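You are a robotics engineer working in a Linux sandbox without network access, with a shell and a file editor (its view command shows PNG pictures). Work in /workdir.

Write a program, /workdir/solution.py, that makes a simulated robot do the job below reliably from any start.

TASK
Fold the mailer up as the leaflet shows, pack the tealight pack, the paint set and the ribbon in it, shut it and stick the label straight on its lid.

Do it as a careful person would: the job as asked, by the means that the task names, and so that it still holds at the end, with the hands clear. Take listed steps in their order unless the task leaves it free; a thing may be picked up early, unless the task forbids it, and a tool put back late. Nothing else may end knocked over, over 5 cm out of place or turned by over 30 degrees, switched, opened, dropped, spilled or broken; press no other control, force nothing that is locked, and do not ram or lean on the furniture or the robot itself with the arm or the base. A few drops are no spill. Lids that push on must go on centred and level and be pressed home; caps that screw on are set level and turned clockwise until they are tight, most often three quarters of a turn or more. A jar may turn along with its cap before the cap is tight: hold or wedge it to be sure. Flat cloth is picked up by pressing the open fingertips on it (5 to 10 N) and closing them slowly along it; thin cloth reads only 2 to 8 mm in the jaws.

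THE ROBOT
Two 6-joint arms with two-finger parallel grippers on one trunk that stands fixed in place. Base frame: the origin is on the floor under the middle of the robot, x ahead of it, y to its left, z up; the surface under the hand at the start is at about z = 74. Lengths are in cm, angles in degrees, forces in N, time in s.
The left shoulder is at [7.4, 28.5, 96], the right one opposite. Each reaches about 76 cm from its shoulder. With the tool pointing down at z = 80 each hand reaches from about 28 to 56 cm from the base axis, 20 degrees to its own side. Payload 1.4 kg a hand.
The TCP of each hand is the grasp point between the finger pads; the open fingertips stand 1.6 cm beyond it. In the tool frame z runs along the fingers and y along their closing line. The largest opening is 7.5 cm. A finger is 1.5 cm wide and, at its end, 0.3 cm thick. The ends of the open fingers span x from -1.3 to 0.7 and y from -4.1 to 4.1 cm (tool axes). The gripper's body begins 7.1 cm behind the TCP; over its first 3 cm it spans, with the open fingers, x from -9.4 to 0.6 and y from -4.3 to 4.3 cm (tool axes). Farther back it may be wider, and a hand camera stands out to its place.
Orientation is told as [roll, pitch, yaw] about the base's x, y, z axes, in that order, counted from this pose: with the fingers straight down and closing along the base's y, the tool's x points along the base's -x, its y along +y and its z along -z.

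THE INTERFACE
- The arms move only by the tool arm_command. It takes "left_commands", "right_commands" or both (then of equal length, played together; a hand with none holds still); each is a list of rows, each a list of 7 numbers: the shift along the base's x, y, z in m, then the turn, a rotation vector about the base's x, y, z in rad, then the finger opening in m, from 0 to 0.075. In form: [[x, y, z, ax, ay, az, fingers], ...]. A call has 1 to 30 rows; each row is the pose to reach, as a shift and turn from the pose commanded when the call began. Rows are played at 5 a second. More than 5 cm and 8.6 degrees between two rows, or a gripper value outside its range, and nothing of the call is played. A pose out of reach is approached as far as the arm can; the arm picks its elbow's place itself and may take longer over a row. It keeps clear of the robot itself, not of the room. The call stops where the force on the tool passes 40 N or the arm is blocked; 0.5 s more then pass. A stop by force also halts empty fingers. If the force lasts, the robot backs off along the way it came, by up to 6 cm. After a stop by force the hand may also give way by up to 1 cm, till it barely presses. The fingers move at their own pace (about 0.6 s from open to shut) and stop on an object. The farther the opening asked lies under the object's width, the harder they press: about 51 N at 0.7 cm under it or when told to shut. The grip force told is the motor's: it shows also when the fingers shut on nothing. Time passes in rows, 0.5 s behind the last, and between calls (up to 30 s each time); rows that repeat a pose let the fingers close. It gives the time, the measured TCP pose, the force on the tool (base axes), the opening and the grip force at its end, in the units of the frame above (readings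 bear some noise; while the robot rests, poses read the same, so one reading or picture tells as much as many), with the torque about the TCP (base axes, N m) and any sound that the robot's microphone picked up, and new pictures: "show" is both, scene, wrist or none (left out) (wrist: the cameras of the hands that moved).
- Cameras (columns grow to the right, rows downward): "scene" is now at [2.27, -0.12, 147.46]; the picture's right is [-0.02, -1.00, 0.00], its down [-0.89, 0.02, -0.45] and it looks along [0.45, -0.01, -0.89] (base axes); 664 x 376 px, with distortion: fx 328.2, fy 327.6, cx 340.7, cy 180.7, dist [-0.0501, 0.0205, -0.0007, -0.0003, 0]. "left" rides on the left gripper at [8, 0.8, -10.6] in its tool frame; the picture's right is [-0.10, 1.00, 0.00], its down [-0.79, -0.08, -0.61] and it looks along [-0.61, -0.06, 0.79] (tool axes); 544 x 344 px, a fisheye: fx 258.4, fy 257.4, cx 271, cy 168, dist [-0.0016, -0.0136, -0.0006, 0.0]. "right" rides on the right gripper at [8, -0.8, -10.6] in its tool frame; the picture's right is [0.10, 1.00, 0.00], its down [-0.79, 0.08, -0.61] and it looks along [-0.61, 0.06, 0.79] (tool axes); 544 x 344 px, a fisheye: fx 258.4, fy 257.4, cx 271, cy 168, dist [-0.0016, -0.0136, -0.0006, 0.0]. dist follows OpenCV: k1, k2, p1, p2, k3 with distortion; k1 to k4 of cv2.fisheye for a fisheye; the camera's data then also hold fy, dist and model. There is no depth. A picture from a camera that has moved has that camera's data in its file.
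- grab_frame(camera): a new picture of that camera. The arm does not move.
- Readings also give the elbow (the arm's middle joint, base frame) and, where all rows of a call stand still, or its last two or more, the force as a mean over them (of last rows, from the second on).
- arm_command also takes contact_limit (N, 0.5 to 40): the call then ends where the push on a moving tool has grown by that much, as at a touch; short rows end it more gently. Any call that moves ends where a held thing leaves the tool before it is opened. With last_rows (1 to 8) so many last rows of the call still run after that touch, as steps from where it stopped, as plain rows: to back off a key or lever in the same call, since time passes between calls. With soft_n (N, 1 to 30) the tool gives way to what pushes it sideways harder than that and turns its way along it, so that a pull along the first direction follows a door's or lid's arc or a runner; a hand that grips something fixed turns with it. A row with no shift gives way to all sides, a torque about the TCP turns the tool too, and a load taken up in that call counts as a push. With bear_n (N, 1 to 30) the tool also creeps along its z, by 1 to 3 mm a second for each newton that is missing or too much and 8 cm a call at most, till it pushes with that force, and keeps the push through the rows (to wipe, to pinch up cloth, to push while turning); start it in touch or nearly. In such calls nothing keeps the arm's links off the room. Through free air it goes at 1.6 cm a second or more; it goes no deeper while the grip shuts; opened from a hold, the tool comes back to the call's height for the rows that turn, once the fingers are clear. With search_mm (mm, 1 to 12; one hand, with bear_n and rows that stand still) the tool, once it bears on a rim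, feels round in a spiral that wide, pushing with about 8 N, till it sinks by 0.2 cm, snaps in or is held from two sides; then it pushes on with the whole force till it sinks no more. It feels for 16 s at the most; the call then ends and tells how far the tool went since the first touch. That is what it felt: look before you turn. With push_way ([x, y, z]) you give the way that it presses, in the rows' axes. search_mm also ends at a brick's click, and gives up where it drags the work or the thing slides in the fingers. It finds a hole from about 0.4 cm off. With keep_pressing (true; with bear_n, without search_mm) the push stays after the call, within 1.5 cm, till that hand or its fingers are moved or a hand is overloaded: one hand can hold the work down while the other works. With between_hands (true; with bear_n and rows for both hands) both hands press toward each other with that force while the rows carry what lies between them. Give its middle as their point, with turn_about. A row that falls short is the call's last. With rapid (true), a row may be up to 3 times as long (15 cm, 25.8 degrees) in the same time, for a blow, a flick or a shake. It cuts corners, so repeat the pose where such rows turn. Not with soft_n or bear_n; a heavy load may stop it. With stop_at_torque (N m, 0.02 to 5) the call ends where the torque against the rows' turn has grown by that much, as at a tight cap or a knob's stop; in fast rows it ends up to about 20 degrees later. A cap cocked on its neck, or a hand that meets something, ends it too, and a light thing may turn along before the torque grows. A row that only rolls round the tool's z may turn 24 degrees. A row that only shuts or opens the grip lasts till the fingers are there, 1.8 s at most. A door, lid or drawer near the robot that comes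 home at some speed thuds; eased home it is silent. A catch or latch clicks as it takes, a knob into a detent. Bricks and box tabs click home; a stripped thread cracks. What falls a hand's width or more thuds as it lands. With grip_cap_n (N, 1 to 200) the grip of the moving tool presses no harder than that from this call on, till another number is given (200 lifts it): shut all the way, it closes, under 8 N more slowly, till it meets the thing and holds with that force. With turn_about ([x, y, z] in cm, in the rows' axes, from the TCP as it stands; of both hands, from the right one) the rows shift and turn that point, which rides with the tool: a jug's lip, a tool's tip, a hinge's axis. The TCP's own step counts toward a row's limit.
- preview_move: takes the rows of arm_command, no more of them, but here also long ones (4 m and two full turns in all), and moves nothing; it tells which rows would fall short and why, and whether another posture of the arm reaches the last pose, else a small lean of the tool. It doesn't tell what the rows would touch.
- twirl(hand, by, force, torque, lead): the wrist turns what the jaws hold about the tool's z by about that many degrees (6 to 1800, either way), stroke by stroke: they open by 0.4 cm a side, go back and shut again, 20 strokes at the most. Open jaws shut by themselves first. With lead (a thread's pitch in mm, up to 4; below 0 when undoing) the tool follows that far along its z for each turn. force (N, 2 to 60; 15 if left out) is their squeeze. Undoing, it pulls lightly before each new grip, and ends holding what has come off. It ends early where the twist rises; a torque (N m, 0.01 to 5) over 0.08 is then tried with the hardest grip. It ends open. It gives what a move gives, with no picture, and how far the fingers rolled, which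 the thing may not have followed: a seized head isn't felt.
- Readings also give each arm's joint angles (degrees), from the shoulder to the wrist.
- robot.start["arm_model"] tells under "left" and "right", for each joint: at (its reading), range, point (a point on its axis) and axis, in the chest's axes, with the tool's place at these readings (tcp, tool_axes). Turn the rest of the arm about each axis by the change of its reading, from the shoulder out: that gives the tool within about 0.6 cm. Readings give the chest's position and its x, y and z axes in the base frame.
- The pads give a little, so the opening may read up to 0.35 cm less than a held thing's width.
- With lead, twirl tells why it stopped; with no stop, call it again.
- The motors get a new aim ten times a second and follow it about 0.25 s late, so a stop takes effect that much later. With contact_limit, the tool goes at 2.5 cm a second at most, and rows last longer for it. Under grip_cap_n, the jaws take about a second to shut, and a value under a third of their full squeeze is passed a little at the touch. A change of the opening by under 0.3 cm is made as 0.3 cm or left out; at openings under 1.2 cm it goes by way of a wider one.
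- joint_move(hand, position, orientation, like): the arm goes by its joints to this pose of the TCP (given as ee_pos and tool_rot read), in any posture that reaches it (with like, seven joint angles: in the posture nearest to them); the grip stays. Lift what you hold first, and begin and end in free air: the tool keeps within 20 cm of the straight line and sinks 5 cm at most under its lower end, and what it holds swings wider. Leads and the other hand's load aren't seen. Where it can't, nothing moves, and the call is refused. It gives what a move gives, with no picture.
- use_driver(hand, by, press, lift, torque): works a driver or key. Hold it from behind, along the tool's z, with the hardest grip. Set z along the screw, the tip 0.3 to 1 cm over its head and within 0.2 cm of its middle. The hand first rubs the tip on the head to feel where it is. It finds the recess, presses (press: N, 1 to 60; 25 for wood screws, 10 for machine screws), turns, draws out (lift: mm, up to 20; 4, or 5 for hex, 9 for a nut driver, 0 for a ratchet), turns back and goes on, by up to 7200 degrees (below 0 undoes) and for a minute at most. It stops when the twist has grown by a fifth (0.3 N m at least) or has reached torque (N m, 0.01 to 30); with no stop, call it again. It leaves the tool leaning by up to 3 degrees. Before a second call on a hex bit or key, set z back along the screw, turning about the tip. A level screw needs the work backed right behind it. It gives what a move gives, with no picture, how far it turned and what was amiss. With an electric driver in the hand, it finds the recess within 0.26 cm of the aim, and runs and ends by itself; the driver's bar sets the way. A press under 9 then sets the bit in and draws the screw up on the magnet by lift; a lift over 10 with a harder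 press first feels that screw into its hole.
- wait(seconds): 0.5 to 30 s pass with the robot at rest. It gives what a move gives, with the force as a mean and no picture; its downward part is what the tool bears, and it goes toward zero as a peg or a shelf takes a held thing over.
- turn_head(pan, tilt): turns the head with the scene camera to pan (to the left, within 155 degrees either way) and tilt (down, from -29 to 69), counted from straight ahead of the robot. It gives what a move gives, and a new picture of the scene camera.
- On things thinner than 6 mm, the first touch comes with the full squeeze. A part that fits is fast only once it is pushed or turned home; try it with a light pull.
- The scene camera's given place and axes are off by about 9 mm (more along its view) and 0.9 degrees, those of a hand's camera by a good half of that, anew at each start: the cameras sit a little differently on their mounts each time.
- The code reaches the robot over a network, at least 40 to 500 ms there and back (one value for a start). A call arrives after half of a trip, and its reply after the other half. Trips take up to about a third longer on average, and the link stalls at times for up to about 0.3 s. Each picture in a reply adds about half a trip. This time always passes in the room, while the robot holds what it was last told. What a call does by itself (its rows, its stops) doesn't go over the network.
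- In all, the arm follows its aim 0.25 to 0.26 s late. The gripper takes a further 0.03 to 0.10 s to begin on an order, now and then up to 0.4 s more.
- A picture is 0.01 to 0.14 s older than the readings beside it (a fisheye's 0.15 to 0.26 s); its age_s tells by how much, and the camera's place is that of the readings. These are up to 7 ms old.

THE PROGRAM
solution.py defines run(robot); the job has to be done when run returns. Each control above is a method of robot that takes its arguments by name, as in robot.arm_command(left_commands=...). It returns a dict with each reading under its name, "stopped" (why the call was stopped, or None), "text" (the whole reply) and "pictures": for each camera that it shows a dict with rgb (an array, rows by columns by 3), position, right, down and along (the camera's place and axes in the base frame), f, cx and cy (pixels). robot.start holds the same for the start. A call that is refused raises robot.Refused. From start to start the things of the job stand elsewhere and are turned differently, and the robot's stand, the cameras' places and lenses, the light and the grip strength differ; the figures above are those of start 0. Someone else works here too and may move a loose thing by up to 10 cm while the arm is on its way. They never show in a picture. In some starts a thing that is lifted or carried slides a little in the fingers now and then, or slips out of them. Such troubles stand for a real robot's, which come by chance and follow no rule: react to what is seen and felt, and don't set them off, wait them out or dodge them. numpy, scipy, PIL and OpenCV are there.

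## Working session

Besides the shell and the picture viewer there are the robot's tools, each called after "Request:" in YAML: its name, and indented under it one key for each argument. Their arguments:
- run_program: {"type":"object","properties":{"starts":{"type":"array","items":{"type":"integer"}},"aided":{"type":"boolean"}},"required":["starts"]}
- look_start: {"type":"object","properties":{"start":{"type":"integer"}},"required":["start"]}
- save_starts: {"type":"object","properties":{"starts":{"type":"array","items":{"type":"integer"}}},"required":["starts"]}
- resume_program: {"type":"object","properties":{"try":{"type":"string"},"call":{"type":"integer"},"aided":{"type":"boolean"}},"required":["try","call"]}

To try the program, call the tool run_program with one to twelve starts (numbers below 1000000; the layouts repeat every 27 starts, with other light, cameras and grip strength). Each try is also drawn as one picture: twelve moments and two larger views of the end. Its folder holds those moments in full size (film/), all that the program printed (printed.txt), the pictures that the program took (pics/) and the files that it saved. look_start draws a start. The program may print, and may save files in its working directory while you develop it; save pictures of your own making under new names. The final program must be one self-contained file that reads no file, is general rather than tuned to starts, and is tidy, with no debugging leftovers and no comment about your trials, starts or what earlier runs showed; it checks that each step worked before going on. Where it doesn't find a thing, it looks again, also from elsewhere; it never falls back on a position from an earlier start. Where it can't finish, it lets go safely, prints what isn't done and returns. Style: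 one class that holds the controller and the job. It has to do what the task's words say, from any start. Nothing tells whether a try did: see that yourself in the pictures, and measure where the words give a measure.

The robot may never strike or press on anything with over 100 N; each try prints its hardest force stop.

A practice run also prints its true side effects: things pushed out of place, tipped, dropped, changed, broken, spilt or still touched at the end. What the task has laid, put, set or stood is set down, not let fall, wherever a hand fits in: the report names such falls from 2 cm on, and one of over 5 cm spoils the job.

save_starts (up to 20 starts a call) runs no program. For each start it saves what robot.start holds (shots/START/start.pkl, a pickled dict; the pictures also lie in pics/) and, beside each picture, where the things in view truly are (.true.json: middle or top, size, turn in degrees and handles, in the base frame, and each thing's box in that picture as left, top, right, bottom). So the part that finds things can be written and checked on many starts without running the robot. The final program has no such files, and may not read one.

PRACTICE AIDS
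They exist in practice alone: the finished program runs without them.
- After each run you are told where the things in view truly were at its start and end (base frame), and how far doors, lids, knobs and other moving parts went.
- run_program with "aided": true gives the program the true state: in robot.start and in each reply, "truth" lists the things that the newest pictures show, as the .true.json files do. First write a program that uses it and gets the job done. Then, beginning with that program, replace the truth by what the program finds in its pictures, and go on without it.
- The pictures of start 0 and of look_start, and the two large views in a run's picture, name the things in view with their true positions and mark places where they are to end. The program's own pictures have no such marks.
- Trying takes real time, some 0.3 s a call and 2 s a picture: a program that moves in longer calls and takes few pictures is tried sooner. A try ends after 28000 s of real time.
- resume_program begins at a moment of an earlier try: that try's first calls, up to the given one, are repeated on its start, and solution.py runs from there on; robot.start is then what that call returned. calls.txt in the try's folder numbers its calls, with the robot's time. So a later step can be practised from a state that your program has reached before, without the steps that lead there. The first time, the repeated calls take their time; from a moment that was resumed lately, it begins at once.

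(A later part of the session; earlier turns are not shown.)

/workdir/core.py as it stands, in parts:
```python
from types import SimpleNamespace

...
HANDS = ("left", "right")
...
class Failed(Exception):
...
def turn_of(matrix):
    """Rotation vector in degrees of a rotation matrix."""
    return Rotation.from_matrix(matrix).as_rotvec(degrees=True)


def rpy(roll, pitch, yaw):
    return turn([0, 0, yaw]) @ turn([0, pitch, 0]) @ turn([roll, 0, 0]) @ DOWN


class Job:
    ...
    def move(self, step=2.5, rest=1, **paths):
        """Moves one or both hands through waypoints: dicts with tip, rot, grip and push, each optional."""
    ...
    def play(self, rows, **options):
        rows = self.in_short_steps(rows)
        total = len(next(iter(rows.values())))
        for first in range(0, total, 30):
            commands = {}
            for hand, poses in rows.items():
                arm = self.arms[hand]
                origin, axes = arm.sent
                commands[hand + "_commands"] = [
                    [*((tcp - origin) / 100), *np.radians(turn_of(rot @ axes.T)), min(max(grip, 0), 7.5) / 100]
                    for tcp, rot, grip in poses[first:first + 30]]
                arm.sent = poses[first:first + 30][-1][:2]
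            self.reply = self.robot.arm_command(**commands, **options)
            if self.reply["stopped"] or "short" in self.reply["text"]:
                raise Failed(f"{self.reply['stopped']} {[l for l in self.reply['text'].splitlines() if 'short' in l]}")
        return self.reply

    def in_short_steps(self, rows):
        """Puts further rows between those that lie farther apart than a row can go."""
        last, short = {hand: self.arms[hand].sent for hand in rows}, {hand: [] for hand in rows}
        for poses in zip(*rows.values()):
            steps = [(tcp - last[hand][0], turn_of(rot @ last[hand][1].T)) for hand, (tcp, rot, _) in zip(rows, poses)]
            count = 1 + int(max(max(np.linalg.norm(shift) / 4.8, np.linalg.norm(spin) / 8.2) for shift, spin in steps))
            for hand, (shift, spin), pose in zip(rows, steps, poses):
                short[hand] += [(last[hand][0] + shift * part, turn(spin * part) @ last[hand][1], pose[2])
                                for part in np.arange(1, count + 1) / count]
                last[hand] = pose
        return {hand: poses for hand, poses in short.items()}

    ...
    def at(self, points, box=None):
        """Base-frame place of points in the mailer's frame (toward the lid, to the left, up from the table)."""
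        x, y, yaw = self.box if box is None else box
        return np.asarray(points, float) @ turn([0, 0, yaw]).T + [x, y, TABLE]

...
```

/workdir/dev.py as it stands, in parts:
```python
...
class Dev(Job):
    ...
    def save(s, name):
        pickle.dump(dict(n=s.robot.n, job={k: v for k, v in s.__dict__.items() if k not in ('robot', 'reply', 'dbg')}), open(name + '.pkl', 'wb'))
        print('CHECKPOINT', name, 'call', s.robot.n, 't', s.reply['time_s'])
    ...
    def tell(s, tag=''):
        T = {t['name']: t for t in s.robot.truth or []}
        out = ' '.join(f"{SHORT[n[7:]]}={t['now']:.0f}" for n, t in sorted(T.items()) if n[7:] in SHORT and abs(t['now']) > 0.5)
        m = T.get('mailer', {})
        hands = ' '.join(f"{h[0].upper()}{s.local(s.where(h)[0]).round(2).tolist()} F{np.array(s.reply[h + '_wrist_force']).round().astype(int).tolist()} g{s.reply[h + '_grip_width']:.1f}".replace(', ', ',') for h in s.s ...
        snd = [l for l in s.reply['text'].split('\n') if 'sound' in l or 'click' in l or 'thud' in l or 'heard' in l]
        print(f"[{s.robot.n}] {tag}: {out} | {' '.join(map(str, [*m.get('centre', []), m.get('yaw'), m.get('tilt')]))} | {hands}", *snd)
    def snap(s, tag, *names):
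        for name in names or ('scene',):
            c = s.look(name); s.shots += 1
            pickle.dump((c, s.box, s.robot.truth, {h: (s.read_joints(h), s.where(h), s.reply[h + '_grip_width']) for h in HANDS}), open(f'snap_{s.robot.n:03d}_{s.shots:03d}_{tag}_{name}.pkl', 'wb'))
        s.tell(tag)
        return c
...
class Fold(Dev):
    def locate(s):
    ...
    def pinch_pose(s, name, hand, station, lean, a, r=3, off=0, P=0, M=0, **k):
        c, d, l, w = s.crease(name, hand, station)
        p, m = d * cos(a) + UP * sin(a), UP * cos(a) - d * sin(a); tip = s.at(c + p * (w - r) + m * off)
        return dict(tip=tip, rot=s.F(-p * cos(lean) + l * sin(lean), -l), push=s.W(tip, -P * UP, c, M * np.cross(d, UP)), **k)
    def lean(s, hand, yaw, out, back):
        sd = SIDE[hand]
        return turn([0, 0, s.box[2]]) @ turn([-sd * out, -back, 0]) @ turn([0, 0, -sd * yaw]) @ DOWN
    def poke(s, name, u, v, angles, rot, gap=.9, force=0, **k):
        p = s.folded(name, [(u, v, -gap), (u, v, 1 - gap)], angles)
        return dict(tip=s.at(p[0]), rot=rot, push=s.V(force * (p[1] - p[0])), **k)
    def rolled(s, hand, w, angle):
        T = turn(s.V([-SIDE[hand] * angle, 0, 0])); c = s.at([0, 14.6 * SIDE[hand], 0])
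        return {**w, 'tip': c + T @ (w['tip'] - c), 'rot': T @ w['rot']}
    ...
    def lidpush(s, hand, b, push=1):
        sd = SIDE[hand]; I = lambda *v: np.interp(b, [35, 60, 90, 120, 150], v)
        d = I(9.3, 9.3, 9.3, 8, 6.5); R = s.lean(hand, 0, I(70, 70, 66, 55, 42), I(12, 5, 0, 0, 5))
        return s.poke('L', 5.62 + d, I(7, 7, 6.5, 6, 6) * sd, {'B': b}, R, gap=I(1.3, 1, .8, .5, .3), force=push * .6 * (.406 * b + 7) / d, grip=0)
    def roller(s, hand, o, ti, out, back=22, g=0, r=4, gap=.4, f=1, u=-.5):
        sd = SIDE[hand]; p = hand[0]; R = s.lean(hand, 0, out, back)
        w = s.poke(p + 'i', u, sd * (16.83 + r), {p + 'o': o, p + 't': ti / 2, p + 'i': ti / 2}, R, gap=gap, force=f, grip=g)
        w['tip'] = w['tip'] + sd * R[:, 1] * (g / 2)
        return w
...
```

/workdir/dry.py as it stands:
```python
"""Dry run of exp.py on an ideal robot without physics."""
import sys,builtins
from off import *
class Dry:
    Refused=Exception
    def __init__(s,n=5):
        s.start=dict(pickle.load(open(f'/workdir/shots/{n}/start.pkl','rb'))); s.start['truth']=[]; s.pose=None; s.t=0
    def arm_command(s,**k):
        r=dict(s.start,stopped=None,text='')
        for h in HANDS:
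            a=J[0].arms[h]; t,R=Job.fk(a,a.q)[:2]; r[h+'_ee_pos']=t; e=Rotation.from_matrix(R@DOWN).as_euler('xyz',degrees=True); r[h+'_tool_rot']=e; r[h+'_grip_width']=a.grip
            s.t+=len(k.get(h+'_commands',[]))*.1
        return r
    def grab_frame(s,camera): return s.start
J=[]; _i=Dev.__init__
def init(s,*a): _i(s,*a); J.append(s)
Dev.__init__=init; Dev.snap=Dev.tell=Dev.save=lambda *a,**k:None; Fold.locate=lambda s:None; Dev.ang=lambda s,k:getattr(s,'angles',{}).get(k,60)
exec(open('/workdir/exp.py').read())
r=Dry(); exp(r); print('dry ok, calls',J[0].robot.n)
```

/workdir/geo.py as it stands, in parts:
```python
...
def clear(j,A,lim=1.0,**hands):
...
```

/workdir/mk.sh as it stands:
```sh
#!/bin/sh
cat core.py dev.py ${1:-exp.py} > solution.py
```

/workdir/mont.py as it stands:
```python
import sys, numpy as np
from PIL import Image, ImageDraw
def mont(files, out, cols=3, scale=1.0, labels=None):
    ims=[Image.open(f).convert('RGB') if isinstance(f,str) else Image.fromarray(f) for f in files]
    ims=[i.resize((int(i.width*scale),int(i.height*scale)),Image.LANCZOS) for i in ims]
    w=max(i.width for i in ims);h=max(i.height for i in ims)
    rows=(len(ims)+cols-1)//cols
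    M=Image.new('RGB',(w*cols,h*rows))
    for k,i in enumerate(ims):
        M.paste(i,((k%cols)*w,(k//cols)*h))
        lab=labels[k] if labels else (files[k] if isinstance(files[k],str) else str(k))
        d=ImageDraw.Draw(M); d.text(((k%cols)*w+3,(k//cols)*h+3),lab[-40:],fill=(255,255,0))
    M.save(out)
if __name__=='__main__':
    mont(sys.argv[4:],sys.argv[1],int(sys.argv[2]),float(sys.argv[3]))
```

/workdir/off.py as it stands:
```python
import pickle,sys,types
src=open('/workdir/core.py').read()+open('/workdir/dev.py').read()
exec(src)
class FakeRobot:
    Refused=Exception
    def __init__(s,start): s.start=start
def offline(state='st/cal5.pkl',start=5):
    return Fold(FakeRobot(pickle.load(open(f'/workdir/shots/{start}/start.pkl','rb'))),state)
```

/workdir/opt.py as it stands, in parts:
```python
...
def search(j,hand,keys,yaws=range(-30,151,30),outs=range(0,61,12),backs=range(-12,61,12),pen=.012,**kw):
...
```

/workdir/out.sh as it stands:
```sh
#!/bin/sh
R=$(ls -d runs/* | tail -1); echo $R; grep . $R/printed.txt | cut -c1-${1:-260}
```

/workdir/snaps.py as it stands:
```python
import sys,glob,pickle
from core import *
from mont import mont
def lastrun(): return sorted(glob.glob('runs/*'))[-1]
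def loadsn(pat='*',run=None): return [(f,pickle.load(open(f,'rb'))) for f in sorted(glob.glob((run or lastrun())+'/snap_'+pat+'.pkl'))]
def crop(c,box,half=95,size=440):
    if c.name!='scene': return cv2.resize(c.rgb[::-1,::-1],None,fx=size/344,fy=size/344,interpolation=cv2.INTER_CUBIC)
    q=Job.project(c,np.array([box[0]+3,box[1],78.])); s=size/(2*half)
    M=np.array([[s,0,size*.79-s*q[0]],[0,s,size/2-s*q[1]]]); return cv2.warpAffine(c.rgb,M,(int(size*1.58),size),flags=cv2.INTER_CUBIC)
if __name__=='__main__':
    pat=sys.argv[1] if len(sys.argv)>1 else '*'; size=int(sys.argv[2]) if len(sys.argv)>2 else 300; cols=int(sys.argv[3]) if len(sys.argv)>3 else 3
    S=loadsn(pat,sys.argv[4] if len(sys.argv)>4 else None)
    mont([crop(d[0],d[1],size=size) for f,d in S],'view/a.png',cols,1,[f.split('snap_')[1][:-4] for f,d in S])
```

Request:
resume_program:
  try: "030_start5"
  call: 132
  aided: true

```text
start 5: the program ran to its end; ended at 351 s after 17 calls; force stops 0; side effects: parcel front is still touched; parcel right side is still touched; parcel right inner is still touched; picture: runs/036_start5/film.png
truly, at the start (base frame, cm): mailer middle [42.6, -3.6, 74.1], turned -86.0 degrees; tealight pack middle [42.2, -40.5, 75.9], turned -73.0 degrees; mailer inside top [43.0, -3.6, 74.3], turned -86.0 degrees; paint set middle [50.9, -38.3, 75.9], turned -80.0 degrees; ribbon middle [59.6, -36.1, 75.8], turned -76.0 degrees; label middle [54.5, 31.0, 81.5], turned -90.0 degrees; mailer left front ear middle [33.0, 7.7, 74.1], turned to -0.0 degrees (shut 90.0, open 0.0); mailer front wall middle [33.8, -4.3, 74.1], turned to -0.0 degrees (shut 90.0, open 0.0); mailer left outer wall middle [41.6, 9.4, 74.1], turned to -0.0 degrees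 (shut 90.0, open 0.0); mailer left wall top middle [41.3, 12.8, 74.1], turned to 0.0 degrees (shut 90.0, open 0.0); mailer left inner wall middle [41.0, 16.3, 74.1], turned to 0.0 degrees (shut 90.0, open 0.0); mailer left back ear middle [50.3, 9.0, 74.1], turned to 0.0 degrees (shut 90.0, open 0.0); mailer right front ear middle [34.9, -16.2, 74.1], turned to -0.0 degrees (shut 90.0, open 0.0); mailer back wall middle [51.4, -2.9, 74.1], turned to -0.0 degrees (shut 90.0, open 0.0); mailer right outer wall middle [43.6, -16.6, 74.1], turned to -0.0 degrees (shut 90.0, open 0.0); mailer right wall top middle [43.8, -20.0, 74.1], turned to 0.0 degrees (shut 90.0, open 0.0)
truly, at the end (base frame, cm): mailer middle [41.9, 1.1, 74.2], turned -89.0 degrees; tealight pack middle [42.2, -40.5, 75.9], turned -73.0 degrees; mailer inside top [42.3, 1.1, 74.3], turned -89.0 degrees; paint set middle [50.9, -38.3, 75.9], turned -80.0 degrees; ribbon middle [59.6, -36.1, 75.8], turned -76.0 degrees; label middle [54.5, 31.0, 81.5], turned -90.0 degrees; mailer right wall top middle [42.0, -8.6, 80.7], turned to 41.7 degrees (shut 90.0, open 0.0); mailer right inner wall middle [42.0, -6.5, 78.6], turned to 100.1 degrees (shut 90.0, open 0.0); mailer right outer wall middle [42.0, -8.8, 77.3], turned to 89.2 degrees (shut 90.0, open 0.0); mailer right front ear middle [38.9, -8.4, 77.1], turned to 91.6 degrees (shut 90.0, open 0.0); mailer right back ear middle [46.1, -8.4, 77.8], turned to 90.0 degrees (shut 90.0, open 0.0); mailer left front ear middle [36.2, 13.0, 77.2], turned to 1.0 degrees (shut 90.0, open 0.0); mailer front wall middle [36.3, 1.0, 77.3], turned to 91.4 degrees (shut 90.0, open 0.0); mailer left outer wall middle [41.7, 14.1, 74.2], turned to 0.7 degrees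 (shut 90.0, open 0.0); mailer right lid wing middle [50.5, -9.8, 85.7], turned to 9.8 degrees (shut 90.0, open 0.0); mailer back wall middle [48.4, 1.2, 77.2], turned to 73.9 degrees (shut 90.0, open 0.0)
truly, parts that move: mailer left front ear turns from 90 (shut) to 0 (open) degrees: -0 at the start, -0 to 1 on the way, 1 at the end; mailer front wall turns from 90 (shut) to 0 (open) degrees: -0 at the start, -0 to 92.4 on the way, 91.4 at the end; mailer left outer wall turns from 90 (shut) to 0 (open) degrees: -0 at the start, -0 to 2.4 on the way, 0.7 at the end; mailer left wall top turns from 90 (shut) to 0 (open) degrees: 0 at the start, 0 to 9.6 on the way, 1.3 at the end; mailer left inner wall turns from 90 (shut) to 0 (open) degrees: 0 at the start, 0 to 3.4 on the way, 1.3 at the end; mailer left back ear turns from 90 (shut) to 0 (open) degrees: 0 at the start, -1.1 to 0 on the way, -1 at the end; mailer right front ear turns from 90 (shut) to 0 (open) degrees: -0 at the start, -0 to 91.6 on the way, 91.6 at the end; mailer back wall turns from 90 (shut) to 0 (open) degrees: -0 at the start, -0 to 73.9 on the way, 73.9 at the end
```

```bash
cd /workdir; ./out.sh | sed 's/lfe=1 //; s/l[ot]=1 //g; s/lbe=-1 //'; python3 snaps.py '*' 260 3
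```

```text
runs/036_start5
[135] down: F=91 rbe=74 rfe=92 ri=2 ro=21 rt=3 | 41.9 1.1 74.1 -89.0 0 | R[-0.52,-20.3,4.25] F[-1,-1,0] g0.0
[136] up: F=91 rbe=92 rfe=92 ri=12 rw=8 ro=90 rt=16 | 41.9 1.1 74.1 -89.0 0 | R[-0.35,-8.21,9.36] F[0,-3,3] g2.0
[137] rel: B=69 F=91 li=1 ri=1 ro=44 rt=2 | 41.9 1.1 74.1 -89.0 0 | R[-2.41,-24.12,8.92] F[1,1,0] g0.0
[138] push: F=92 L=1 rbe=88 rfe=92 ri=1 rw=10 ro=38 rt=2 | 41.8 1.1 74.2 -89.0 1 | R[5.65,-6.66,8.99] F[4,-2,0] g0.0
[140] restored: F=91 rbe=74 rfe=92 ri=1 ro=38 rt=2 | 41.8 1.1 74.1 -89.0 0 | R[-0.54,-19.9,5.67] F[0,-2,1] g0.0
CHECKPOINT pre79 call 140 t 335.2
[141] r45_25: F=91 rbe=76 rfe=92 ri=1 rw=10 ro=51 rt=2 | 41.8 1.1 74.1 -89.0 0 | R[-0.4,-16.6,8.98] F[1,0,-2] g0.0
[142] r70_40: F=91 rbe=86 rfe=92 ri=2 rw=10 ro=80 rt=4 | 41.8 1.1 74.1 -89.0 0 | R[-0.67,-11.15,10.52] F[0,-1,-1] g0.0
[144] r88_55: F=91 rbe=92 rfe=92 ri=13 rw=10 ro=90 rt=27 | 41.8 1.1 74.1 -89.0 0 | R[-0.54,-8.15,9.29] F[-2,-3,1] g2.0
[145] r90_80: F=91 rbe=97 rfe=92 ri=14 rw=10 ro=90 rt=56 | 41.8 1.1 74.1 -89.0 0 | R[-0.34,-8.06,7.32] F[-2,-1,3] g6.0
[146] r90_105: B=74 F=91 rbe=97 rfe=92 ri=34 rw=10 ro=90 rt=63 | 41.8 1.1 74.1 -89.0 0 | R[-0.34,-7.93,5.69] F[-1,-1,4] g5.8
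[148] r90_130: B=74 F=91 rbe=92 rfe=92 ri=65 rw=10 ro=89 rt=55 | 41.8 1.1 74.1 -89.0 0 | R[-0.24,-7.75,4.78] F[-2,-1,3] g4.2
n.py", line 647, in exp
    j.move(right=rl(*k), rest=2, grip_cap_n=200); (j.snap if k[1] in (55, 130, 180) else j.tell)('r%d_%d' % k[:2])
    ~~~~~~^^^^^^^^^^^^^^^^^^^^^^^^^^^^^^^^^^^^^^
  File "solution.py", line 215, in move
    return self.play({hand: poses + poses[-1:] * rest for hand, poses in rows.items()}, **options)
           ~~~~~~~~~^^^^^^^^^^^^^^^^^^^^^^^^^^^^^^^^^^^^^^^^^^^^^^^^^^^^^^^^^^^^^^^^^^^^^^^^^^^^^^
  File "solution.py", line 231, in play
    raise Failed(f"{self.reply['stopped']} {[l for l in self.reply['text'].splitlines() if 'short' in l]}")
<run_path>.Failed: stopped in row 4 (right hand): the held thing left the tool; the commanded pose is now the measured one []
```

```bash
cd /workdir; cp exp.py exp_side.py; cat >> dev.py <<'EOF'
    def ear1(s, hand, e, f=0):
        sd = SIDE[hand]; p = hand[0]; I = lambda *v: np.interp(e, [-25, 5, 50, 90], v)
        R = s.lean(hand, I(0, -10, -15, -15), I(55, 52, 52, 56), I(0, 0, 3, 8))
        return s.poke(p + 'be', 5.62 + I(1.1, 1.2, 1.8, 2.4), sd * (9.45 + 3.8), {'B': 89, p + 'be': e}, R, gap=I(1.2, 1.1, 1, .9), force=f, grip=0)
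    def ear2(s, hand, e, f=0):
        sd = SIDE[hand]; p = hand[0]; I = lambda *v: np.interp(e, [20, 60, 90, 120, 150, 170], v)
        R = s.lean(hand, 100, I(30, 28, 25, 22, 20, 20), I(28, 25, 22, 22, 22, 22))
        return s.poke(p + 'be', 5.62 + I(3.4, 3.4, 3.2, 2.8, 2.2, 2), sd * (9.45 + 3.8), {'B': I(88, 88, 86, 82, 79, 78), p + 'be': e}, R, gap=I(1.5, 1.7, 1.6, 1.0, .5, .4), force=f, grip=0)
EOF
cat > t1.py <<'EOF'
from geo import *
j=offline('st/B2.pkl'); j.box=np.array([41.,0,0])
L={**j.pinch_pose('F','left',6,30,90),'grip':.3}
for e in (-25,5,30,50,70,85):
    print(e,clear(j,dict(B=90,F=90,rfe=92,rbe=e),lim=2,right=j.ear1('right',e)))
for e in (20,40,60,75,90,105,120,135,150,170):
    A=dict(B=np.interp(e,[60,150],[90,79]),F=90,rfe=92,rbe=e)
    print(e,clear(j,A,lim=1.5,right=j.ear2('right',e),left=L).split('| Lm')[0],clear(j,A,right=j.ear2('right',e),left=L)[-9:])
EOF
python3 t1.py
```

```text
-25 Rm6 table:f-=1.0 rbe:f+=-0.1 rbe:f-=-0.1
5 Rm8 table:f-=1.1 rbe:f+=0.3 rbe:f-=0.3 ro:f+=1.1 ro:f-=0.9
30 Rm8 table:f-=1.4 rbe:f+=0.3 rbe:f-=0.3 ro:f+=1.3 ro:f-=1.1
50 Rm8 table:f-=1.7 rbe:f+=0.3 rbe:f-=0.4 ro:f+=1.6 ro:f-=1.4
70 Rm8 table:rack=1.8 rbe:f+=0.4 rbe:f-=0.6 ro:f+=1.9 ro:f-=1.7
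85 Rm8 table:rack=1.8 rbe:f+=0.5 rbe:f-=0.7 rw:rack=2.0 ro:f-=2.0 ri:rack=1.7
20 Rm11 rbe:f+=-0.1 rbe:f-=-0.1 rw:body=1.0 rw:f-=1.3 rw:rack=0.7  ands=11.8
40 Rm11 rbe:f+=-0.1 rbe:f-=0.1 rw:rack=1.0  ands=11.4
60 Rm11 rbe:f+=0.1 rbe:f-=0.3 rw:rack=1.3  ands=10.6
75 Rm11 rbe:f+=0.2 rbe:f-=0.3  hands=9.4
90 Rm12 rfe:f+=1.2 rbe:f+=0.4 rbe:f-=0.4  hands=8.1
105 Rm12 rfe:f+=0.9 rbe:f+=0.4 rbe:f-=0.2  hands=6.5
120 Rm13 rfe:f+=1.0 rbe:f+=0.4 rbe:f-=0.2  hands=5.0
135 Rm14 rfe:f+=1.3 rbe:f+=0.4 rbe:f-=0.2  hands=3.9
150 Rm14 rbe:f+=0.2 rbe:f-=0.1  hands=3.3
170 Rm14 B:f+=0.7 B:f-=0.5 L:rack=1.1 rbe:f+=0.2 rbe:f-=-0.1  hands=3.1
```

```bash
cd /workdir; python3 - <<'EOF'
s=open('core.py').read()
old=s[s.index("        rows = self.in_short_steps(rows)\n        total"):s.index("    def in_short_steps")]
new='''        while len(next(iter(rows.values()))):
            rows, commands = self.in_short_steps(rows), {}
            for hand, poses in rows.items():
                arm = self.arms[hand]
                origin, axes = arm.sent
                commands[hand + "_commands"] = [
                    [*((tcp - origin) / 100), *np.radians(turn_of(rot @ axes.T)), min(max(grip, 0), 7.5) / 100]
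                    for tcp, rot, grip in poses[:30]]
                arm.sent = poses[:30][-1][:2]
            self.reply = self.robot.arm_command(**commands, **options)
            stop, done = self.reply["stopped"], 30
            if stop:
                print("STOP", self.reply["text"][:300])
                for hand in rows:
                    self.arms[hand].sent = np.array(self.reply[hand + "_ee_pos"]), rpy(*self.reply[hand + "_tool_rot"])
                if "left the tool" not in stop:
                    raise Failed(stop)
                done = max(int(re.search(r"row (\\d+)", stop).group(1)) - 1, 0)
            elif "short" in self.reply["text"]:
                raise Failed(f"{[l for l in self.reply['text'].splitlines() if 'short' in l]}")
            rows = {hand: poses[done:] for hand, poses in rows.items()}
        return self.reply

'''
s=s.replace(old,new).replace("from types import","import re\nfrom types import")
open('core.py','w').write(s)
EOF
cat > exp.py <<'EOF'
KEYS = ((45, 25, 45, 0, .8, .8), (70, 40, 35, 0, .6, 1.2), (88, 55, 25, 2, .4, 1.6), (90, 80, 20, 6, .3, 2), (90, 105, 15, 5.8, .3, 2), (90, 130, 10, 4.2, .3, 1), (90, 155, 5, 2.6, .2, 0), (90, 180, 0, 0, .15, 0))
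def exp(robot):
    j = Fold(robot, '/workdir/st/B2.pkl'); j.show = ['right']; j.locate()
    hold = lambda a, **k: j.pinch_pose('F', 'left', 6, 30, a, **k)
    out = lambda w, d: {**w, 'tip': w['tip'] - d * w['rot'][:, 2], 'push': [0, 0, 0]}
    e1 = lambda e, f=0: j.ear1('right', e, f); e2 = lambda e, f=0: j.ear2('right', e, f)
    w = {**e1(-25), 'tip': j.at([10.8, -13, 1.5])}; j.move(right=[out(w, 8), w] + [e1(e, .5 + e / 70) for e in (-20, 5, 25, 45, 65, 85)], rest=2); j.tell('e1')
    j.move(right=[e1(60), e1(30), out(e1(25), 9)]); j.snap('e1 off')
    j.move(right=[out(e2(20), 9), e2(20)]); j.snap('e2 in')
    for part in ((40, 60, 75, 90), (105, 120), (135, 150), (170,)):
        j.move(right=[e2(e, 1 + e / 70) for e in part], rest=2); j.snap('ear%d' % part[-1])
    j.move(right=[e2(e) for e in (150, 130, 110, 90, 70)] + [out(e2(70), 8)]); j.snap('ear', 'scene')
    j.move(right=[out(j.lidpush('right', 55), 14), j.lidpush('right', 55, 0)] + [j.lidpush('right', b) for b in (70, 85, 95)], rest=2); j.tell('push')
    j.move(right=[j.lidpush('right', b, 0) for b in (80, 65)] + [out(j.lidpush('right', 65), 10)]); j.snap('restored')
    j.locate(); j.save('ears3')
    rl = lambda o, ti, ou, g, gap, f: {**j.roller('right', o, ti, ou, g=g, gap=gap, f=f), 'step': 1.2}
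    w = j.roller('right', 20, 12, 50, gap=1, f=0)
    j.move(left=[j.rolled('left', hold(82, M=8), a) for a in (8, 16)], right=[{**out(w, 10), 'tip': j.at([-3, -30, 16]), 'free': 1}, out(w, 7)]); j.tell('lift')
    j.move(right=w); j.move(left=[j.rolled('left', hold(86, M=15), 8), hold(90, P=12, M=20)]); j.tell('down'); j.show = HANDS
    for k in KEYS:
        j.move(right=rl(*k), rest=2, grip_cap_n=200); (j.snap if k[1] in (130, 180) else j.tell)('r%d_%d' % k[:2])
    j.save('squeezed')
    j.move(right=dict(grip=4, push=[0, 0, 0]), rest=3); j.snap('open', 'right'); j.move(right=out({**j.roller('right', 90, 180, 0), 'grip': 4}, 10)); j.snap('end', 'scene', 'right'); j.locate(); j.save('side1')
EOF
python3 dry.py && ./mk.sh
```

```text
dry ok, calls 160
```

Request:
resume_program:
  try: "033_start5"
  call: 136
  aided: true

```text
start 5: the program ran to its end; ended at 377 s after 37 calls; force stops 0; side effects: parcel front is still touched; picture: runs/037_start5/film.png
truly, at the start (base frame, cm): mailer middle [42.6, -3.6, 74.1], turned -86.0 degrees; tealight pack middle [42.2, -40.5, 75.9], turned -73.0 degrees; mailer inside top [43.0, -3.6, 74.3], turned -86.0 degrees; paint set middle [50.9, -38.3, 75.9], turned -80.0 degrees; ribbon middle [59.6, -36.1, 75.8], turned -76.0 degrees; label middle [54.5, 31.0, 81.5], turned -90.0 degrees; mailer left front ear middle [33.0, 7.7, 74.1], turned to -0.0 degrees (shut 90.0, open 0.0); mailer front wall middle [33.8, -4.3, 74.1], turned to -0.0 degrees (shut 90.0, open 0.0); mailer left outer wall middle [41.6, 9.4, 74.1], turned to -0.0 degrees (shut 90.0, open 0.0); mailer left wall top middle [41.3, 12.8, 74.1], turned to 0.0 degrees (shut 90.0, open 0.0); mailer left inner wall middle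 [41.0, 16.3, 74.1], turned to 0.0 degrees (shut 90.0, open 0.0); mailer left back ear middle [50.3, 9.0, 74.1], turned to 0.0 degrees (shut 90.0, open 0.0); mailer right front ear middle [34.9, -16.2, 74.1], turned to -0.0 degrees (shut 90.0, open 0.0); mailer back wall middle [51.4, -2.9, 74.1], turned to -0.0 degrees (shut 90.0, open 0.0); mailer right outer wall middle [43.6, -16.6, 74.1], turned to -0.0 degrees (shut 90.0, open 0.0); mailer right wall top middle [43.8, -20.0, 74.1], turned to 0.0 degrees (shut 90.0, open 0.0)
truly, at the end (base frame, cm): mailer middle [41.9, 0.3, 74.1], turned -92.0 degrees; tealight pack middle [42.2, -40.5, 75.9], turned -73.0 degrees; mailer inside top [42.3, 0.3, 74.3], turned -92.0 degrees; paint set middle [50.9, -38.3, 75.9], turned -80.0 degrees; ribbon middle [59.6, -36.1, 75.8], turned -76.0 degrees; mailer left front ear middle [36.8, 12.5, 77.2], turned to 1.4 degrees (shut 90.0, open 0.0); mailer front wall middle [36.2, 0.5, 77.3], turned to 90.4 degrees (shut 90.0, open 0.0); mailer right inner wall middle [41.4, -11.1, 81.7], turned to 34.2 degrees (shut 90.0, open 0.0); mailer left outer wall middle [42.4, 13.3, 74.2], turned to 0.8 degrees (shut 90.0, open 0.0); mailer right wall top middle [41.3, -13.5, 79.3], turned to 53.9 degrees (shut 90.0, open 0.0); mailer right front ear middle [38.4, -9.1, 77.1], turned to 89.1 degrees (shut 90.0, open 0.0); mailer right lid wing middle [47.7, -10.9, 86.0], turned to 9.2 degrees (shut 90.0, open 0.0); mailer right outer wall middle [41.4, -11.6, 76.6], turned to 50.2 degrees (shut 90.0, open 0.0); mailer left wall top middle [42.5, 16.8, 74.2], turned to 1.3 degrees (shut 90.0, open 0.0); mailer back wall middle [47.5, 0.1, 77.3], turned to 90.0 degrees (shut 90.0,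 open 0.0); mailer left back ear middle [49.3, 11.6, 77.2], turned to -33.5 degrees (shut 90.0, open 0.0)
truly, parts that move: mailer left front ear turns from 90 (shut) to 0 (open) degrees: -0 at the start, -0 to 1.7 on the way, 1.4 at the end; mailer front wall turns from 90 (shut) to 0 (open) degrees: -0 at the start, -0 to 92.4 on the way, 90.4 at the end; mailer left outer wall turns from 90 (shut) to 0 (open) degrees: -0 at the start, -0 to 2.7 on the way, 0.8 at the end; mailer left wall top turns from 90 (shut) to 0 (open) degrees: 0 at the start, 0 to 9.1 on the way, 1.3 at the end; mailer left inner wall turns from 90 (shut) to 0 (open) degrees: 0 at the start, 0 to 4.3 on the way, 4.3 at the end; mailer left back ear turns from 90 (shut) to 0 (open) degrees: 0 at the start, -34.4 to 0 on the way, -33.5 at the end; mailer right front ear turns from 90 (shut) to 0 (open) degrees: -0 at the start, -0 to 91.8 on the way, 89.1 at the end; mailer back wall turns from 90 (shut) to 0 (open) degrees: -0 at the start, -0 to 92.4 on the way, 90 at the end
```

```bash
cd /workdir; ./out.sh | sed -E 's/l(fe|be|w|o|t|i)=-?1 //g'; python3 snaps.py '*' 260 3
```

```text
runs/037_start5
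[137] e1: F=90 rbe=77 rfe=92 rw=7 ro=8 | 41.2 -0.5 74.2 -93.0 0 | R[1.94,-10.66,2.29] F[1,-2,-1] g0.0
[139] e1 off: B=86 F=90 rbe=44 rw=7 ro=8 | 41.3 -0.4 74.1 -93.0 0 | R[4.78,-20.43,6.79] F[0,-1,-1] g0.0
[141] e2 in: B=86 F=90 rbe=44 rfe=92 rw=7 ro=8 | 41.3 -0.4 74.2 -93.0 0 | R[5.82,-13.73,3.64] F[-1,-1,2] g0.0
[143] ear90: B=87 F=90 rbe=86 rfe=92 rw=7 ro=8 | 41.3 -0.4 74.2 -93.0 0 | R[2.24,-10.28,3.97] F[-1,-2,0] g0.0
[145] ear120: B=80 F=90 L=-13 rbe=128 rfe=92 rw=7 ro=8 | 41.3 -0.4 74.2 -93.0 0 | R[3.07,-7.37,4.37] F[-1,-1,1] g0.0
[147] ear150: B=80 F=90 L=-13 rbe=171 rfe=92 rw=7 ro=8 | 41.3 -0.4 74.2 -93.0 0 | R[5.16,-5.5,4.0] F[-1,0,1] g0.0
[149] ear170: B=76 F=90 L=-13 rbe=172 rfe=92 rw=7 ro=8 | 41.6 -0.3 74.2 -92.0 1 | R[5.81,-5.46,3.18] F[-2,-2,1] g0.0
[151] ear: B=80 F=90 rbe=97 rfe=92 rw=7 ro=8 | 41.6 -0.3 74.1 -92.0 0 | R[0.11,-15.78,10.44] F[0,1,-1] g0.0
[153] push: B=92 F=92 L=-4 rbe=97 rfe=92 rw=10 ro=8 | 41.5 -0.3 74.4 -92.0 2 | R[5.75,-6.53,9.62] F[4,-1,0] g0.0
[155] restored: B=92 F=90 lbe=-34 rbe=97 rw=10 | 41.5 -0.3 74.1 -92.0 0 | R[9.95,-16.38,11.86] F[-2,2,1] g0.0
CHECKPOINT ears3 call 155 t 347.1
[156] lift: B=92 F=83 lbe=-34 lfe=2 li=4 lo=3 lt=9 ro=8 | 41.9 0.3 78.3 -92.0 16 | R[-2.6,-25.44,8.13] F[0,0,0] g0.0
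[158] down: B=91 F=90 lbe=-34 rbe=97 rfe=92 ri=2 ro=22 rt=3 | 41.9 0.3 74.1 -92.0 0 | R[-0.34,-20.22,3.92] F[0,-1,0] g0.0
[159] r45_25: B=91 F=90 rbe=97 rfe=92 ri=6 rw=10 ro=42 rt=7 | 41.9 0.3 74.2 -92.0 0 | L[-6.14,6.5,3.27] F[-1,2,14] g0.2 R[-0.49,-16.93,8.52] F[0,-1,-2] g0.0
[160] r70_40: B=90 F=90 rbe=97 rfe=92 ri=6 rw=9 ro=74 rt=7 | 41.9 0.3 74.1 -92.0 0 | L[-6.14,6.49,3.27] F[0,1,13] g0.2 R[-0.59,-11.24,10.59] F[-1,-1,-1] g0.0
[161] r88_55: F=90 L=-10 rbe=97 rfe=92 ri=13 rw=9 ro=90 rt=19 | 41.9 0.3 74.1 -92.0 0 | L[-6.14,6.5,3.27] F[0,2,13] g0.2 R[-0.54,-8.22,9.4] F[-2,-4,1] g2.0
[162] r90_80: F=90 L=-10 rbe=97 rfe=92 ri=13 rw=9 ro=90 rt=54 | 41.9 0.3 74.1 -92.0 0 | L[-6.14,6.49,3.27] F[-1,2,14] g0.2 R[-0.35,-8.05,7.37] F[-2,-2,2] g6.0
[163] r90_105: B=90 F=90 rbe=97 rfe=92 ri=11 rw=9 ro=88 rt=88 | 41.9 0.3 74.1 -92.0 0 | L[-6.14,6.49,3.27] F[-1,1,13] g0.2 R[-0.38,-8.01,5.55] F[-2,0,3] g5.7
[165] r90_130: B=90 F=90 rbe=97 rfe=92 ri=32 rw=9 ro=86 rt=86 | 41.9 0.3 74.1 -92.0 0 | L[-6.13,6.49,3.27] F[-1,2,13] g0.2 R[-0.36,-7.69,4.95] F[-2,1,3] g4.2
[166] r90_155: B=90 F=90 rbe=92 rfe=91 ri=62 rw=9 ro=90 rt=98 | 41.9 0.3 74.1 -92.0 0 | L[-6.13,6.49,3.27] F[0,0,12] g0.2 R[-0.09,-8.14,4.01] F[-3,-1,6] g1.8
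[168] r90_180: B=90 F=90 rbe=90 rfe=90 ri=67 rw=9 ro=89 rt=95 | 41.9 0.3 74.1 -92.0 0 | L[-6.13,6.49,3.27] F[1,2,13] g0.2 R[0.03,-8.26,3.79] F[-3,-4,6] g1.6
CHECKPOINT squeezed call 168 t 371.3
[170] open: B=90 F=90 rfe=89 ri=55 rw=9 ro=89 rt=94 | 41.9 0.3 74.1 -92.0 0 | L[-6.13,6.48,3.27] F[0,2,12] g0.2 R[-0.14,-8.15,3.11] F[-1,0,2] g4.0
[173] end: B=90 F=90 lbe=-34 rfe=89 ri=34 rw=9 ro=50 rt=54 | 41.9 0.3 74.1 -92.0 0 | L[-6.13,6.48,3.27] F[-1,2,14] g0.2 R[-4.25,-8.63,11.61] F[0,0,0] g4.0
CHECKPOINT side1 call 173 t 375.9
```

```bash
cd /workdir; cp runs/037_start5/{ears3,squeezed,side1}.pkl st/; cp exp.py exp_ear.py; python3 snaps.py '1[67]*' 400 2; grep -n "^16[5-9]\|^ *16[5-9]" runs/037_start5/calls.txt | cut -c1-400
```

```text
165:165 367.1 s grab_frame
166:166 369.7 s arm_command
167:167 371.3 s arm_command
168:168 371.7 s grab_frame
169:169 373.6 s arm_command
```

View /workdir/view/a.png

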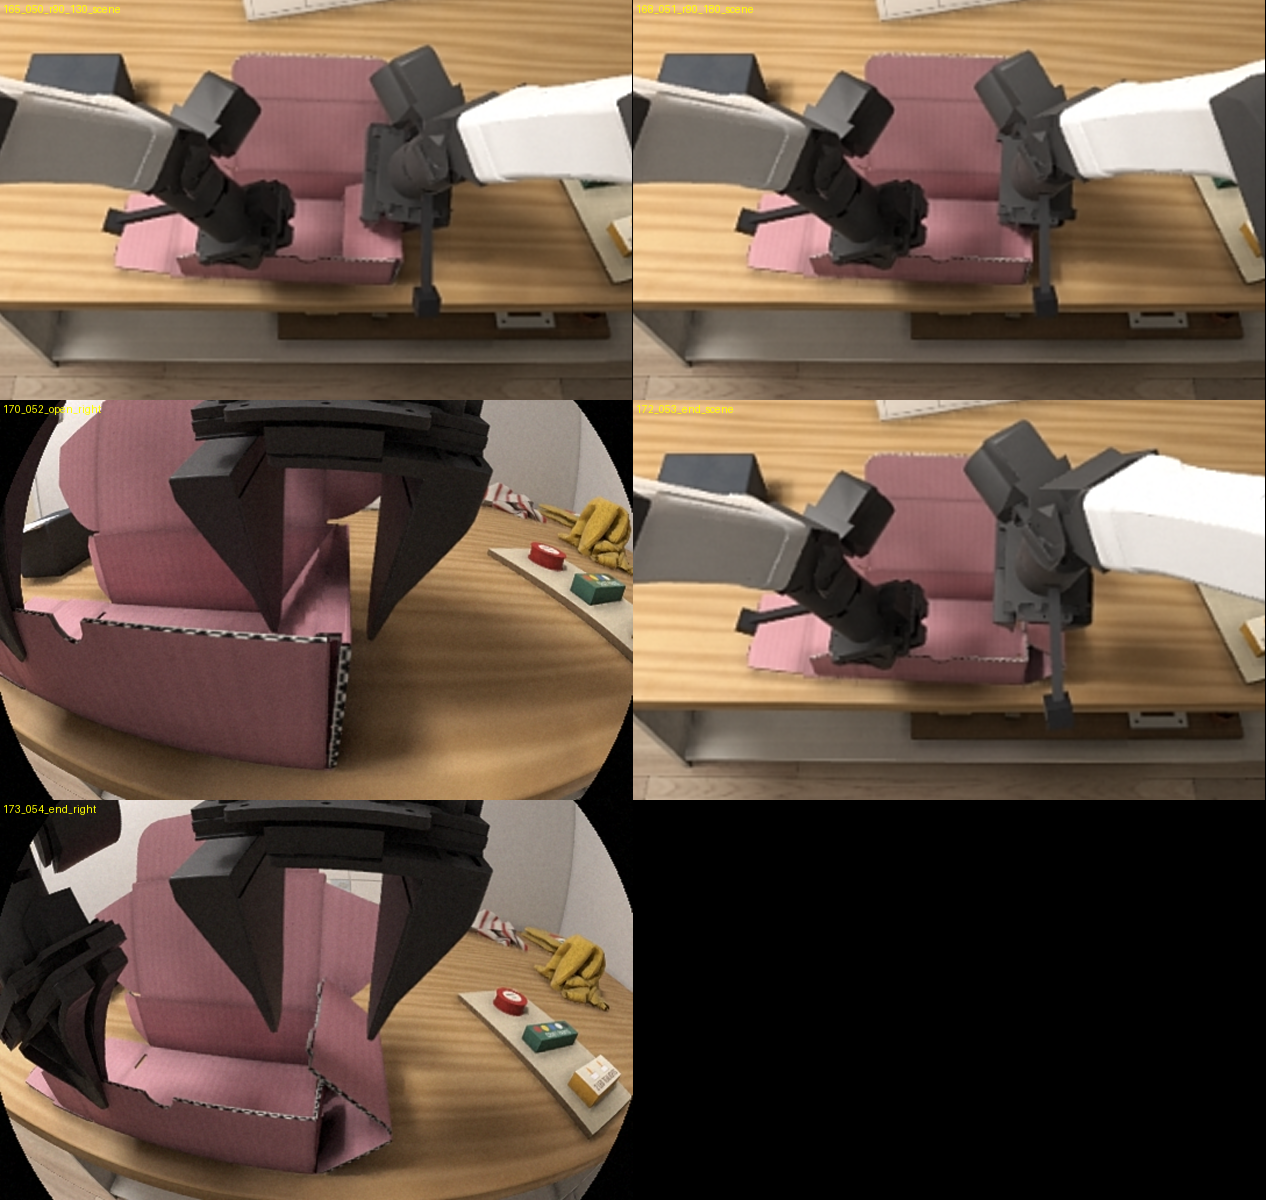

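```bash
cd /workdir; cat > exp.py <<'EOF'
def exp(robot):
    j = Fold(robot, '/workdir/st/squeezed.pkl'); j.show = ['right']; j.locate()
    def T(tag): j.snap(tag, 'right'); print(j.reply['right_grip_force'], [l for l in j.reply['text'].splitlines() if not l.split(':')[0] in j.reply][:4])
    print(j.reply['right_grip_force'])
    P = lambda z, g, f=0, v=-9.5: dict(tip=j.at([0, v, z]), rot=j.lean('right', 0, 0, 22), grip=g, push=[0, 0, -f], step=.7)
    for z in (2.2, 1.2):
        j.move(right=P(3, 3.6), rest=2); j.move(right=P(z, 3.8, 4), rest=2); T('low')
        j.move(right=P(z, 0, 3), rest=4, grip_cap_n=200); T('squeeze'); j.save('sq%d' % z)
    j.move(right=P(1.2, 4), rest=3); T('open')
EOF
python3 dry.py && ./mk.sh
```

```text
0.1
0.1 []
0.1 []
0.1 []
0.1 []
0.1 []
dry ok, calls 175
```

Request:
resume_program:
  try: "037_start5"
  call: 168
  aided: true

```text
start 5: the program ran to its end; ended at 387 s after 12 calls; force stops 0; side effects: parcel front is still touched; picture: runs/038_start5/film.png
truly, at the start (base frame, cm): mailer middle [42.6, -3.6, 74.1], turned -86.0 degrees; tealight pack middle [42.2, -40.5, 75.9], turned -73.0 degrees; mailer inside top [43.0, -3.6, 74.3], turned -86.0 degrees; paint set middle [50.9, -38.3, 75.9], turned -80.0 degrees; ribbon middle [59.6, -36.1, 75.8], turned -76.0 degrees; label middle [54.5, 31.0, 81.5], turned -90.0 degrees; mailer left front ear middle [33.0, 7.7, 74.1], turned to -0.0 degrees (shut 90.0, open 0.0); mailer front wall middle [33.8, -4.3, 74.1], turned to -0.0 degrees (shut 90.0, open 0.0); mailer left outer wall middle [41.6, 9.4, 74.1], turned to -0.0 degrees (shut 90.0, open 0.0); mailer left wall top middle [41.3, 12.8, 74.1], turned to 0.0 degrees (shut 90.0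, open 0.0); mailer left inner wall middle [41.0, 16.3, 74.1], turned to 0.0 degrees (shut 90.0, open 0.0); mailer left back ear middle [50.3, 9.0, 74.1], turned to 0.0 degrees (shut 90.0, open 0.0); mailer right front ear middle [34.9, -16.2, 74.1], turned to -0.0 degrees (shut 90.0, open 0.0); mailer back wall middle [51.4, -2.9, 74.1], turned to -0.0 degrees (shut 90.0, open 0.0); mailer right outer wall middle [43.6, -16.6, 74.1], turned to -0.0 degrees (shut 90.0, open 0.0); mailer right wall top middle [43.8, -20.0, 74.1], turned to 0.0 degrees (shut 90.0, open 0.0)
truly, at the end (base frame, cm): mailer middle [42.0, 0.0, 74.2], turned -93.0 degrees; tealight pack middle [42.2, -40.5, 75.9], turned -73.0 degrees; mailer inside top [42.4, 0.0, 74.3], turned -93.0 degrees; paint set middle [50.9, -38.3, 75.9], turned -80.0 degrees; ribbon middle [59.6, -36.1, 75.8], turned -76.0 degrees; label middle [54.5, 31.0, 81.5], turned -90.0 degrees; mailer right outer wall middle [41.5, -9.8, 77.3], turned to 89.6 degrees (shut 90.0, open 0.0); mailer right inner wall middle [41.5, -9.1, 77.5], turned to 99.2 degrees (shut 90.0, open 0.0); mailer right front ear middle [38.4, -9.4, 77.2], turned to 89.5 degrees (shut 90.0, open 0.0); mailer right wall top middle [41.5, -9.5, 80.5], turned to 80.0 degrees (shut 90.0, open 0.0); mailer left front ear middle [36.9, 12.2, 77.2], turned to 1.4 degrees (shut 90.0, open 0.0); mailer front wall middle [36.3, 0.3, 77.3], turned to 90.0 degrees (shut 90.0, open 0.0); mailer left outer wall middle [42.6, 13.0, 74.2], turned to 0.7 degrees (shut 90.0, open 0.0); mailer back wall middle [47.7, -0.3, 77.3], turned to 87.9 degrees (shut 90.0, open 0.0); mailer left wall top middle [42.7, 16.5, 74.2], turned to 1.2 degrees (shut 90.0,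 open 0.0); mailer right lid wing middle [48.2, -11.3, 85.9], turned to 8.5 degrees (shut 90.0, open 0.0)
truly, parts that move: mailer left front ear turns from 90 (shut) to 0 (open) degrees: -0 at the start, -0 to 1.7 on the way, 1.4 at the end; mailer front wall turns from 90 (shut) to 0 (open) degrees: -0 at the start, -0 to 92.4 on the way, 90 at the end; mailer left outer wall turns from 90 (shut) to 0 (open) degrees: -0 at the start, -0 to 2.7 on the way, 0.7 at the end; mailer left wall top turns from 90 (shut) to 0 (open) degrees: 0 at the start, 0 to 9.1 on the way, 1.2 at the end; mailer left inner wall turns from 90 (shut) to 0 (open) degrees: 0 at the start, 0 to 4.3 on the way, 4.3 at the end; mailer left back ear turns from 90 (shut) to 0 (open) degrees: 0 at the start, -34.4 to 0 on the way, -33.5 at the end; mailer right front ear turns from 90 (shut) to 0 (open) degrees: -0 at the start, -0 to 91.8 on the way, 89.5 at the end; mailer back wall turns from 90 (shut) to 0 (open) degrees: -0 at the start, -0 to 92.4 on the way, 87.9 at the end
```

```bash
cd /workdir; sed -i 's/| cut/| sed -E "s\/[lr](fe|be|w|o|t|i)=-?1 \/\/g" | cut/' out.sh; ./out.sh 400; python3 snaps.py '*' 260 3
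```

```text
runs/038_start5
59.8
[171] low: B=88 F=90 rfe=90 ri=62 rw=8 ro=89 rt=98 | 41.9 0.3 74.1 -92.0 0 | R[-0.25,-9.16,1.95] F[0,0,2] g3.6
0.0 []
[173] squeeze: B=87 F=90 rfe=90 ri=105 rw=8 ro=90 rt=75 | 42.0 0.1 74.2 -93.0 0 | R[-0.27,-9.54,1.93] F[1,0,3] g0.8
59.8 []
CHECKPOINT sq2 call 173 t 377.4
[176] low: B=87 F=90 rfe=90 ri=100 rw=8 ro=90 rt=79 | 42.0 0.1 74.1 -93.0 0 | R[-1.03,-10.24,0.4] F[-1,-1,2] g3.9
0.1 []
[178] squeeze: B=87 F=90 rfe=90 ri=101 rw=8 ro=90 rt=80 | 42.0 0.0 74.2 -93.0 0 | R[-0.92,-9.7,0.43] F[0,1,0] g0.8 heard: click, click
59.5 []
CHECKPOINT sq1 call 178 t 383.6
[180] open: B=88 F=90 rfe=90 ri=99 rw=8 ro=90 rt=80 | 42.0 0.0 74.2 -93.0 0 | R[-0.53,-9.6,0.6] F[1,0,-1] g4.0
0.1 []
```

```bash
cd /workdir; python3 lay.py; cat lay.py | head -30; ls view
```

```text
import json,glob,numpy as np,cv2
from core import *
def truth(n):
    T={}
    for f in sorted(glob.glob(f'/workdir/shots/{n}/pics/*.true.json')):
        d=json.load(open(f))
        for t in (d if isinstance(d,list) else d.get('things',d)): T[t['name']]=t
    return T
def rect(t):
    c=np.array(t.get('centre',t.get('top'))[:2]); a,b=np.array(t['size'][:2])/2; R=turn([0,0,t['yaw']])[:2,:2]
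    return np.array([(a,b),(-a,b),(-a,-b),(a,-b)])@R.T+c
if __name__=='__main__':
    s=2.0; tiles=[]
    for n in range(27):
        T=truth(n); im=np.full((int(85*s),int(125*s),3),255,np.uint8)
        P=lambda p:np.round(np.stack([(60-np.asarray(p)[...,1])*s,(90-np.asarray(p)[...,0])*s],-1)).astype(np.int32)
        m=T['mailer']; o=OUTLINE@turn([0,0,m['yaw']+90])[:2,:2].T+m['centre'][:2]
        cv2.fillPoly(im,[P(o)],(200,170,255))
        L=T.get('label')
        if L:
            e=L['centre'][0]-21; cv2.line(im,P([e,60]),P([e,-65]),(0,0,0))
            cv2.fillPoly(im,[P(rect(dict(centre=[L['centre'][0]+5,L['centre'][1]],size=[12,11.8],yaw=L['yaw'])))],(80,80,80))
        if 'paint set' in T and 'ribbon' in T:
            p=np.array(T['paint set']['centre'][:2]); d=np.array(T['ribbon']['centre'][:2])-p
            cv2.fillPoly(im,[P(rect(dict(centre=p,size=[28,13],yaw=np.degrees(np.arctan2(d[1],d[0])))))],(170,210,220))
        for k,c in (('tealight pack',(0,140,255)),('paint set',(0,100,0)),('ribbon',(0,0,200))):
            if k in T: cv2.fillPoly(im,[P(rect(T[k]))],c)
        cv2.line(im,P([15,35]),P([15,-35]),(150,150,150),2); cv2.circle(im,P([40,0]),2,(255,0,0),-1)
        for y in (30,-30): cv2.circle(im,P([6,y]),int(51*s),(220,220,220))
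        cv2.putText(im,f"{n} ({m['centre'][0]:.0f},{m['centre'][1]:.0f},{m['yaw']+90:.0f})",(2,12),0,.4,(0,0,0)); cv2.rectangle(im,(0,0),(im.shape[1]-1,im.shape[0]-1),(0,0,0)); tiles.append(im)
a.png
b.png
```

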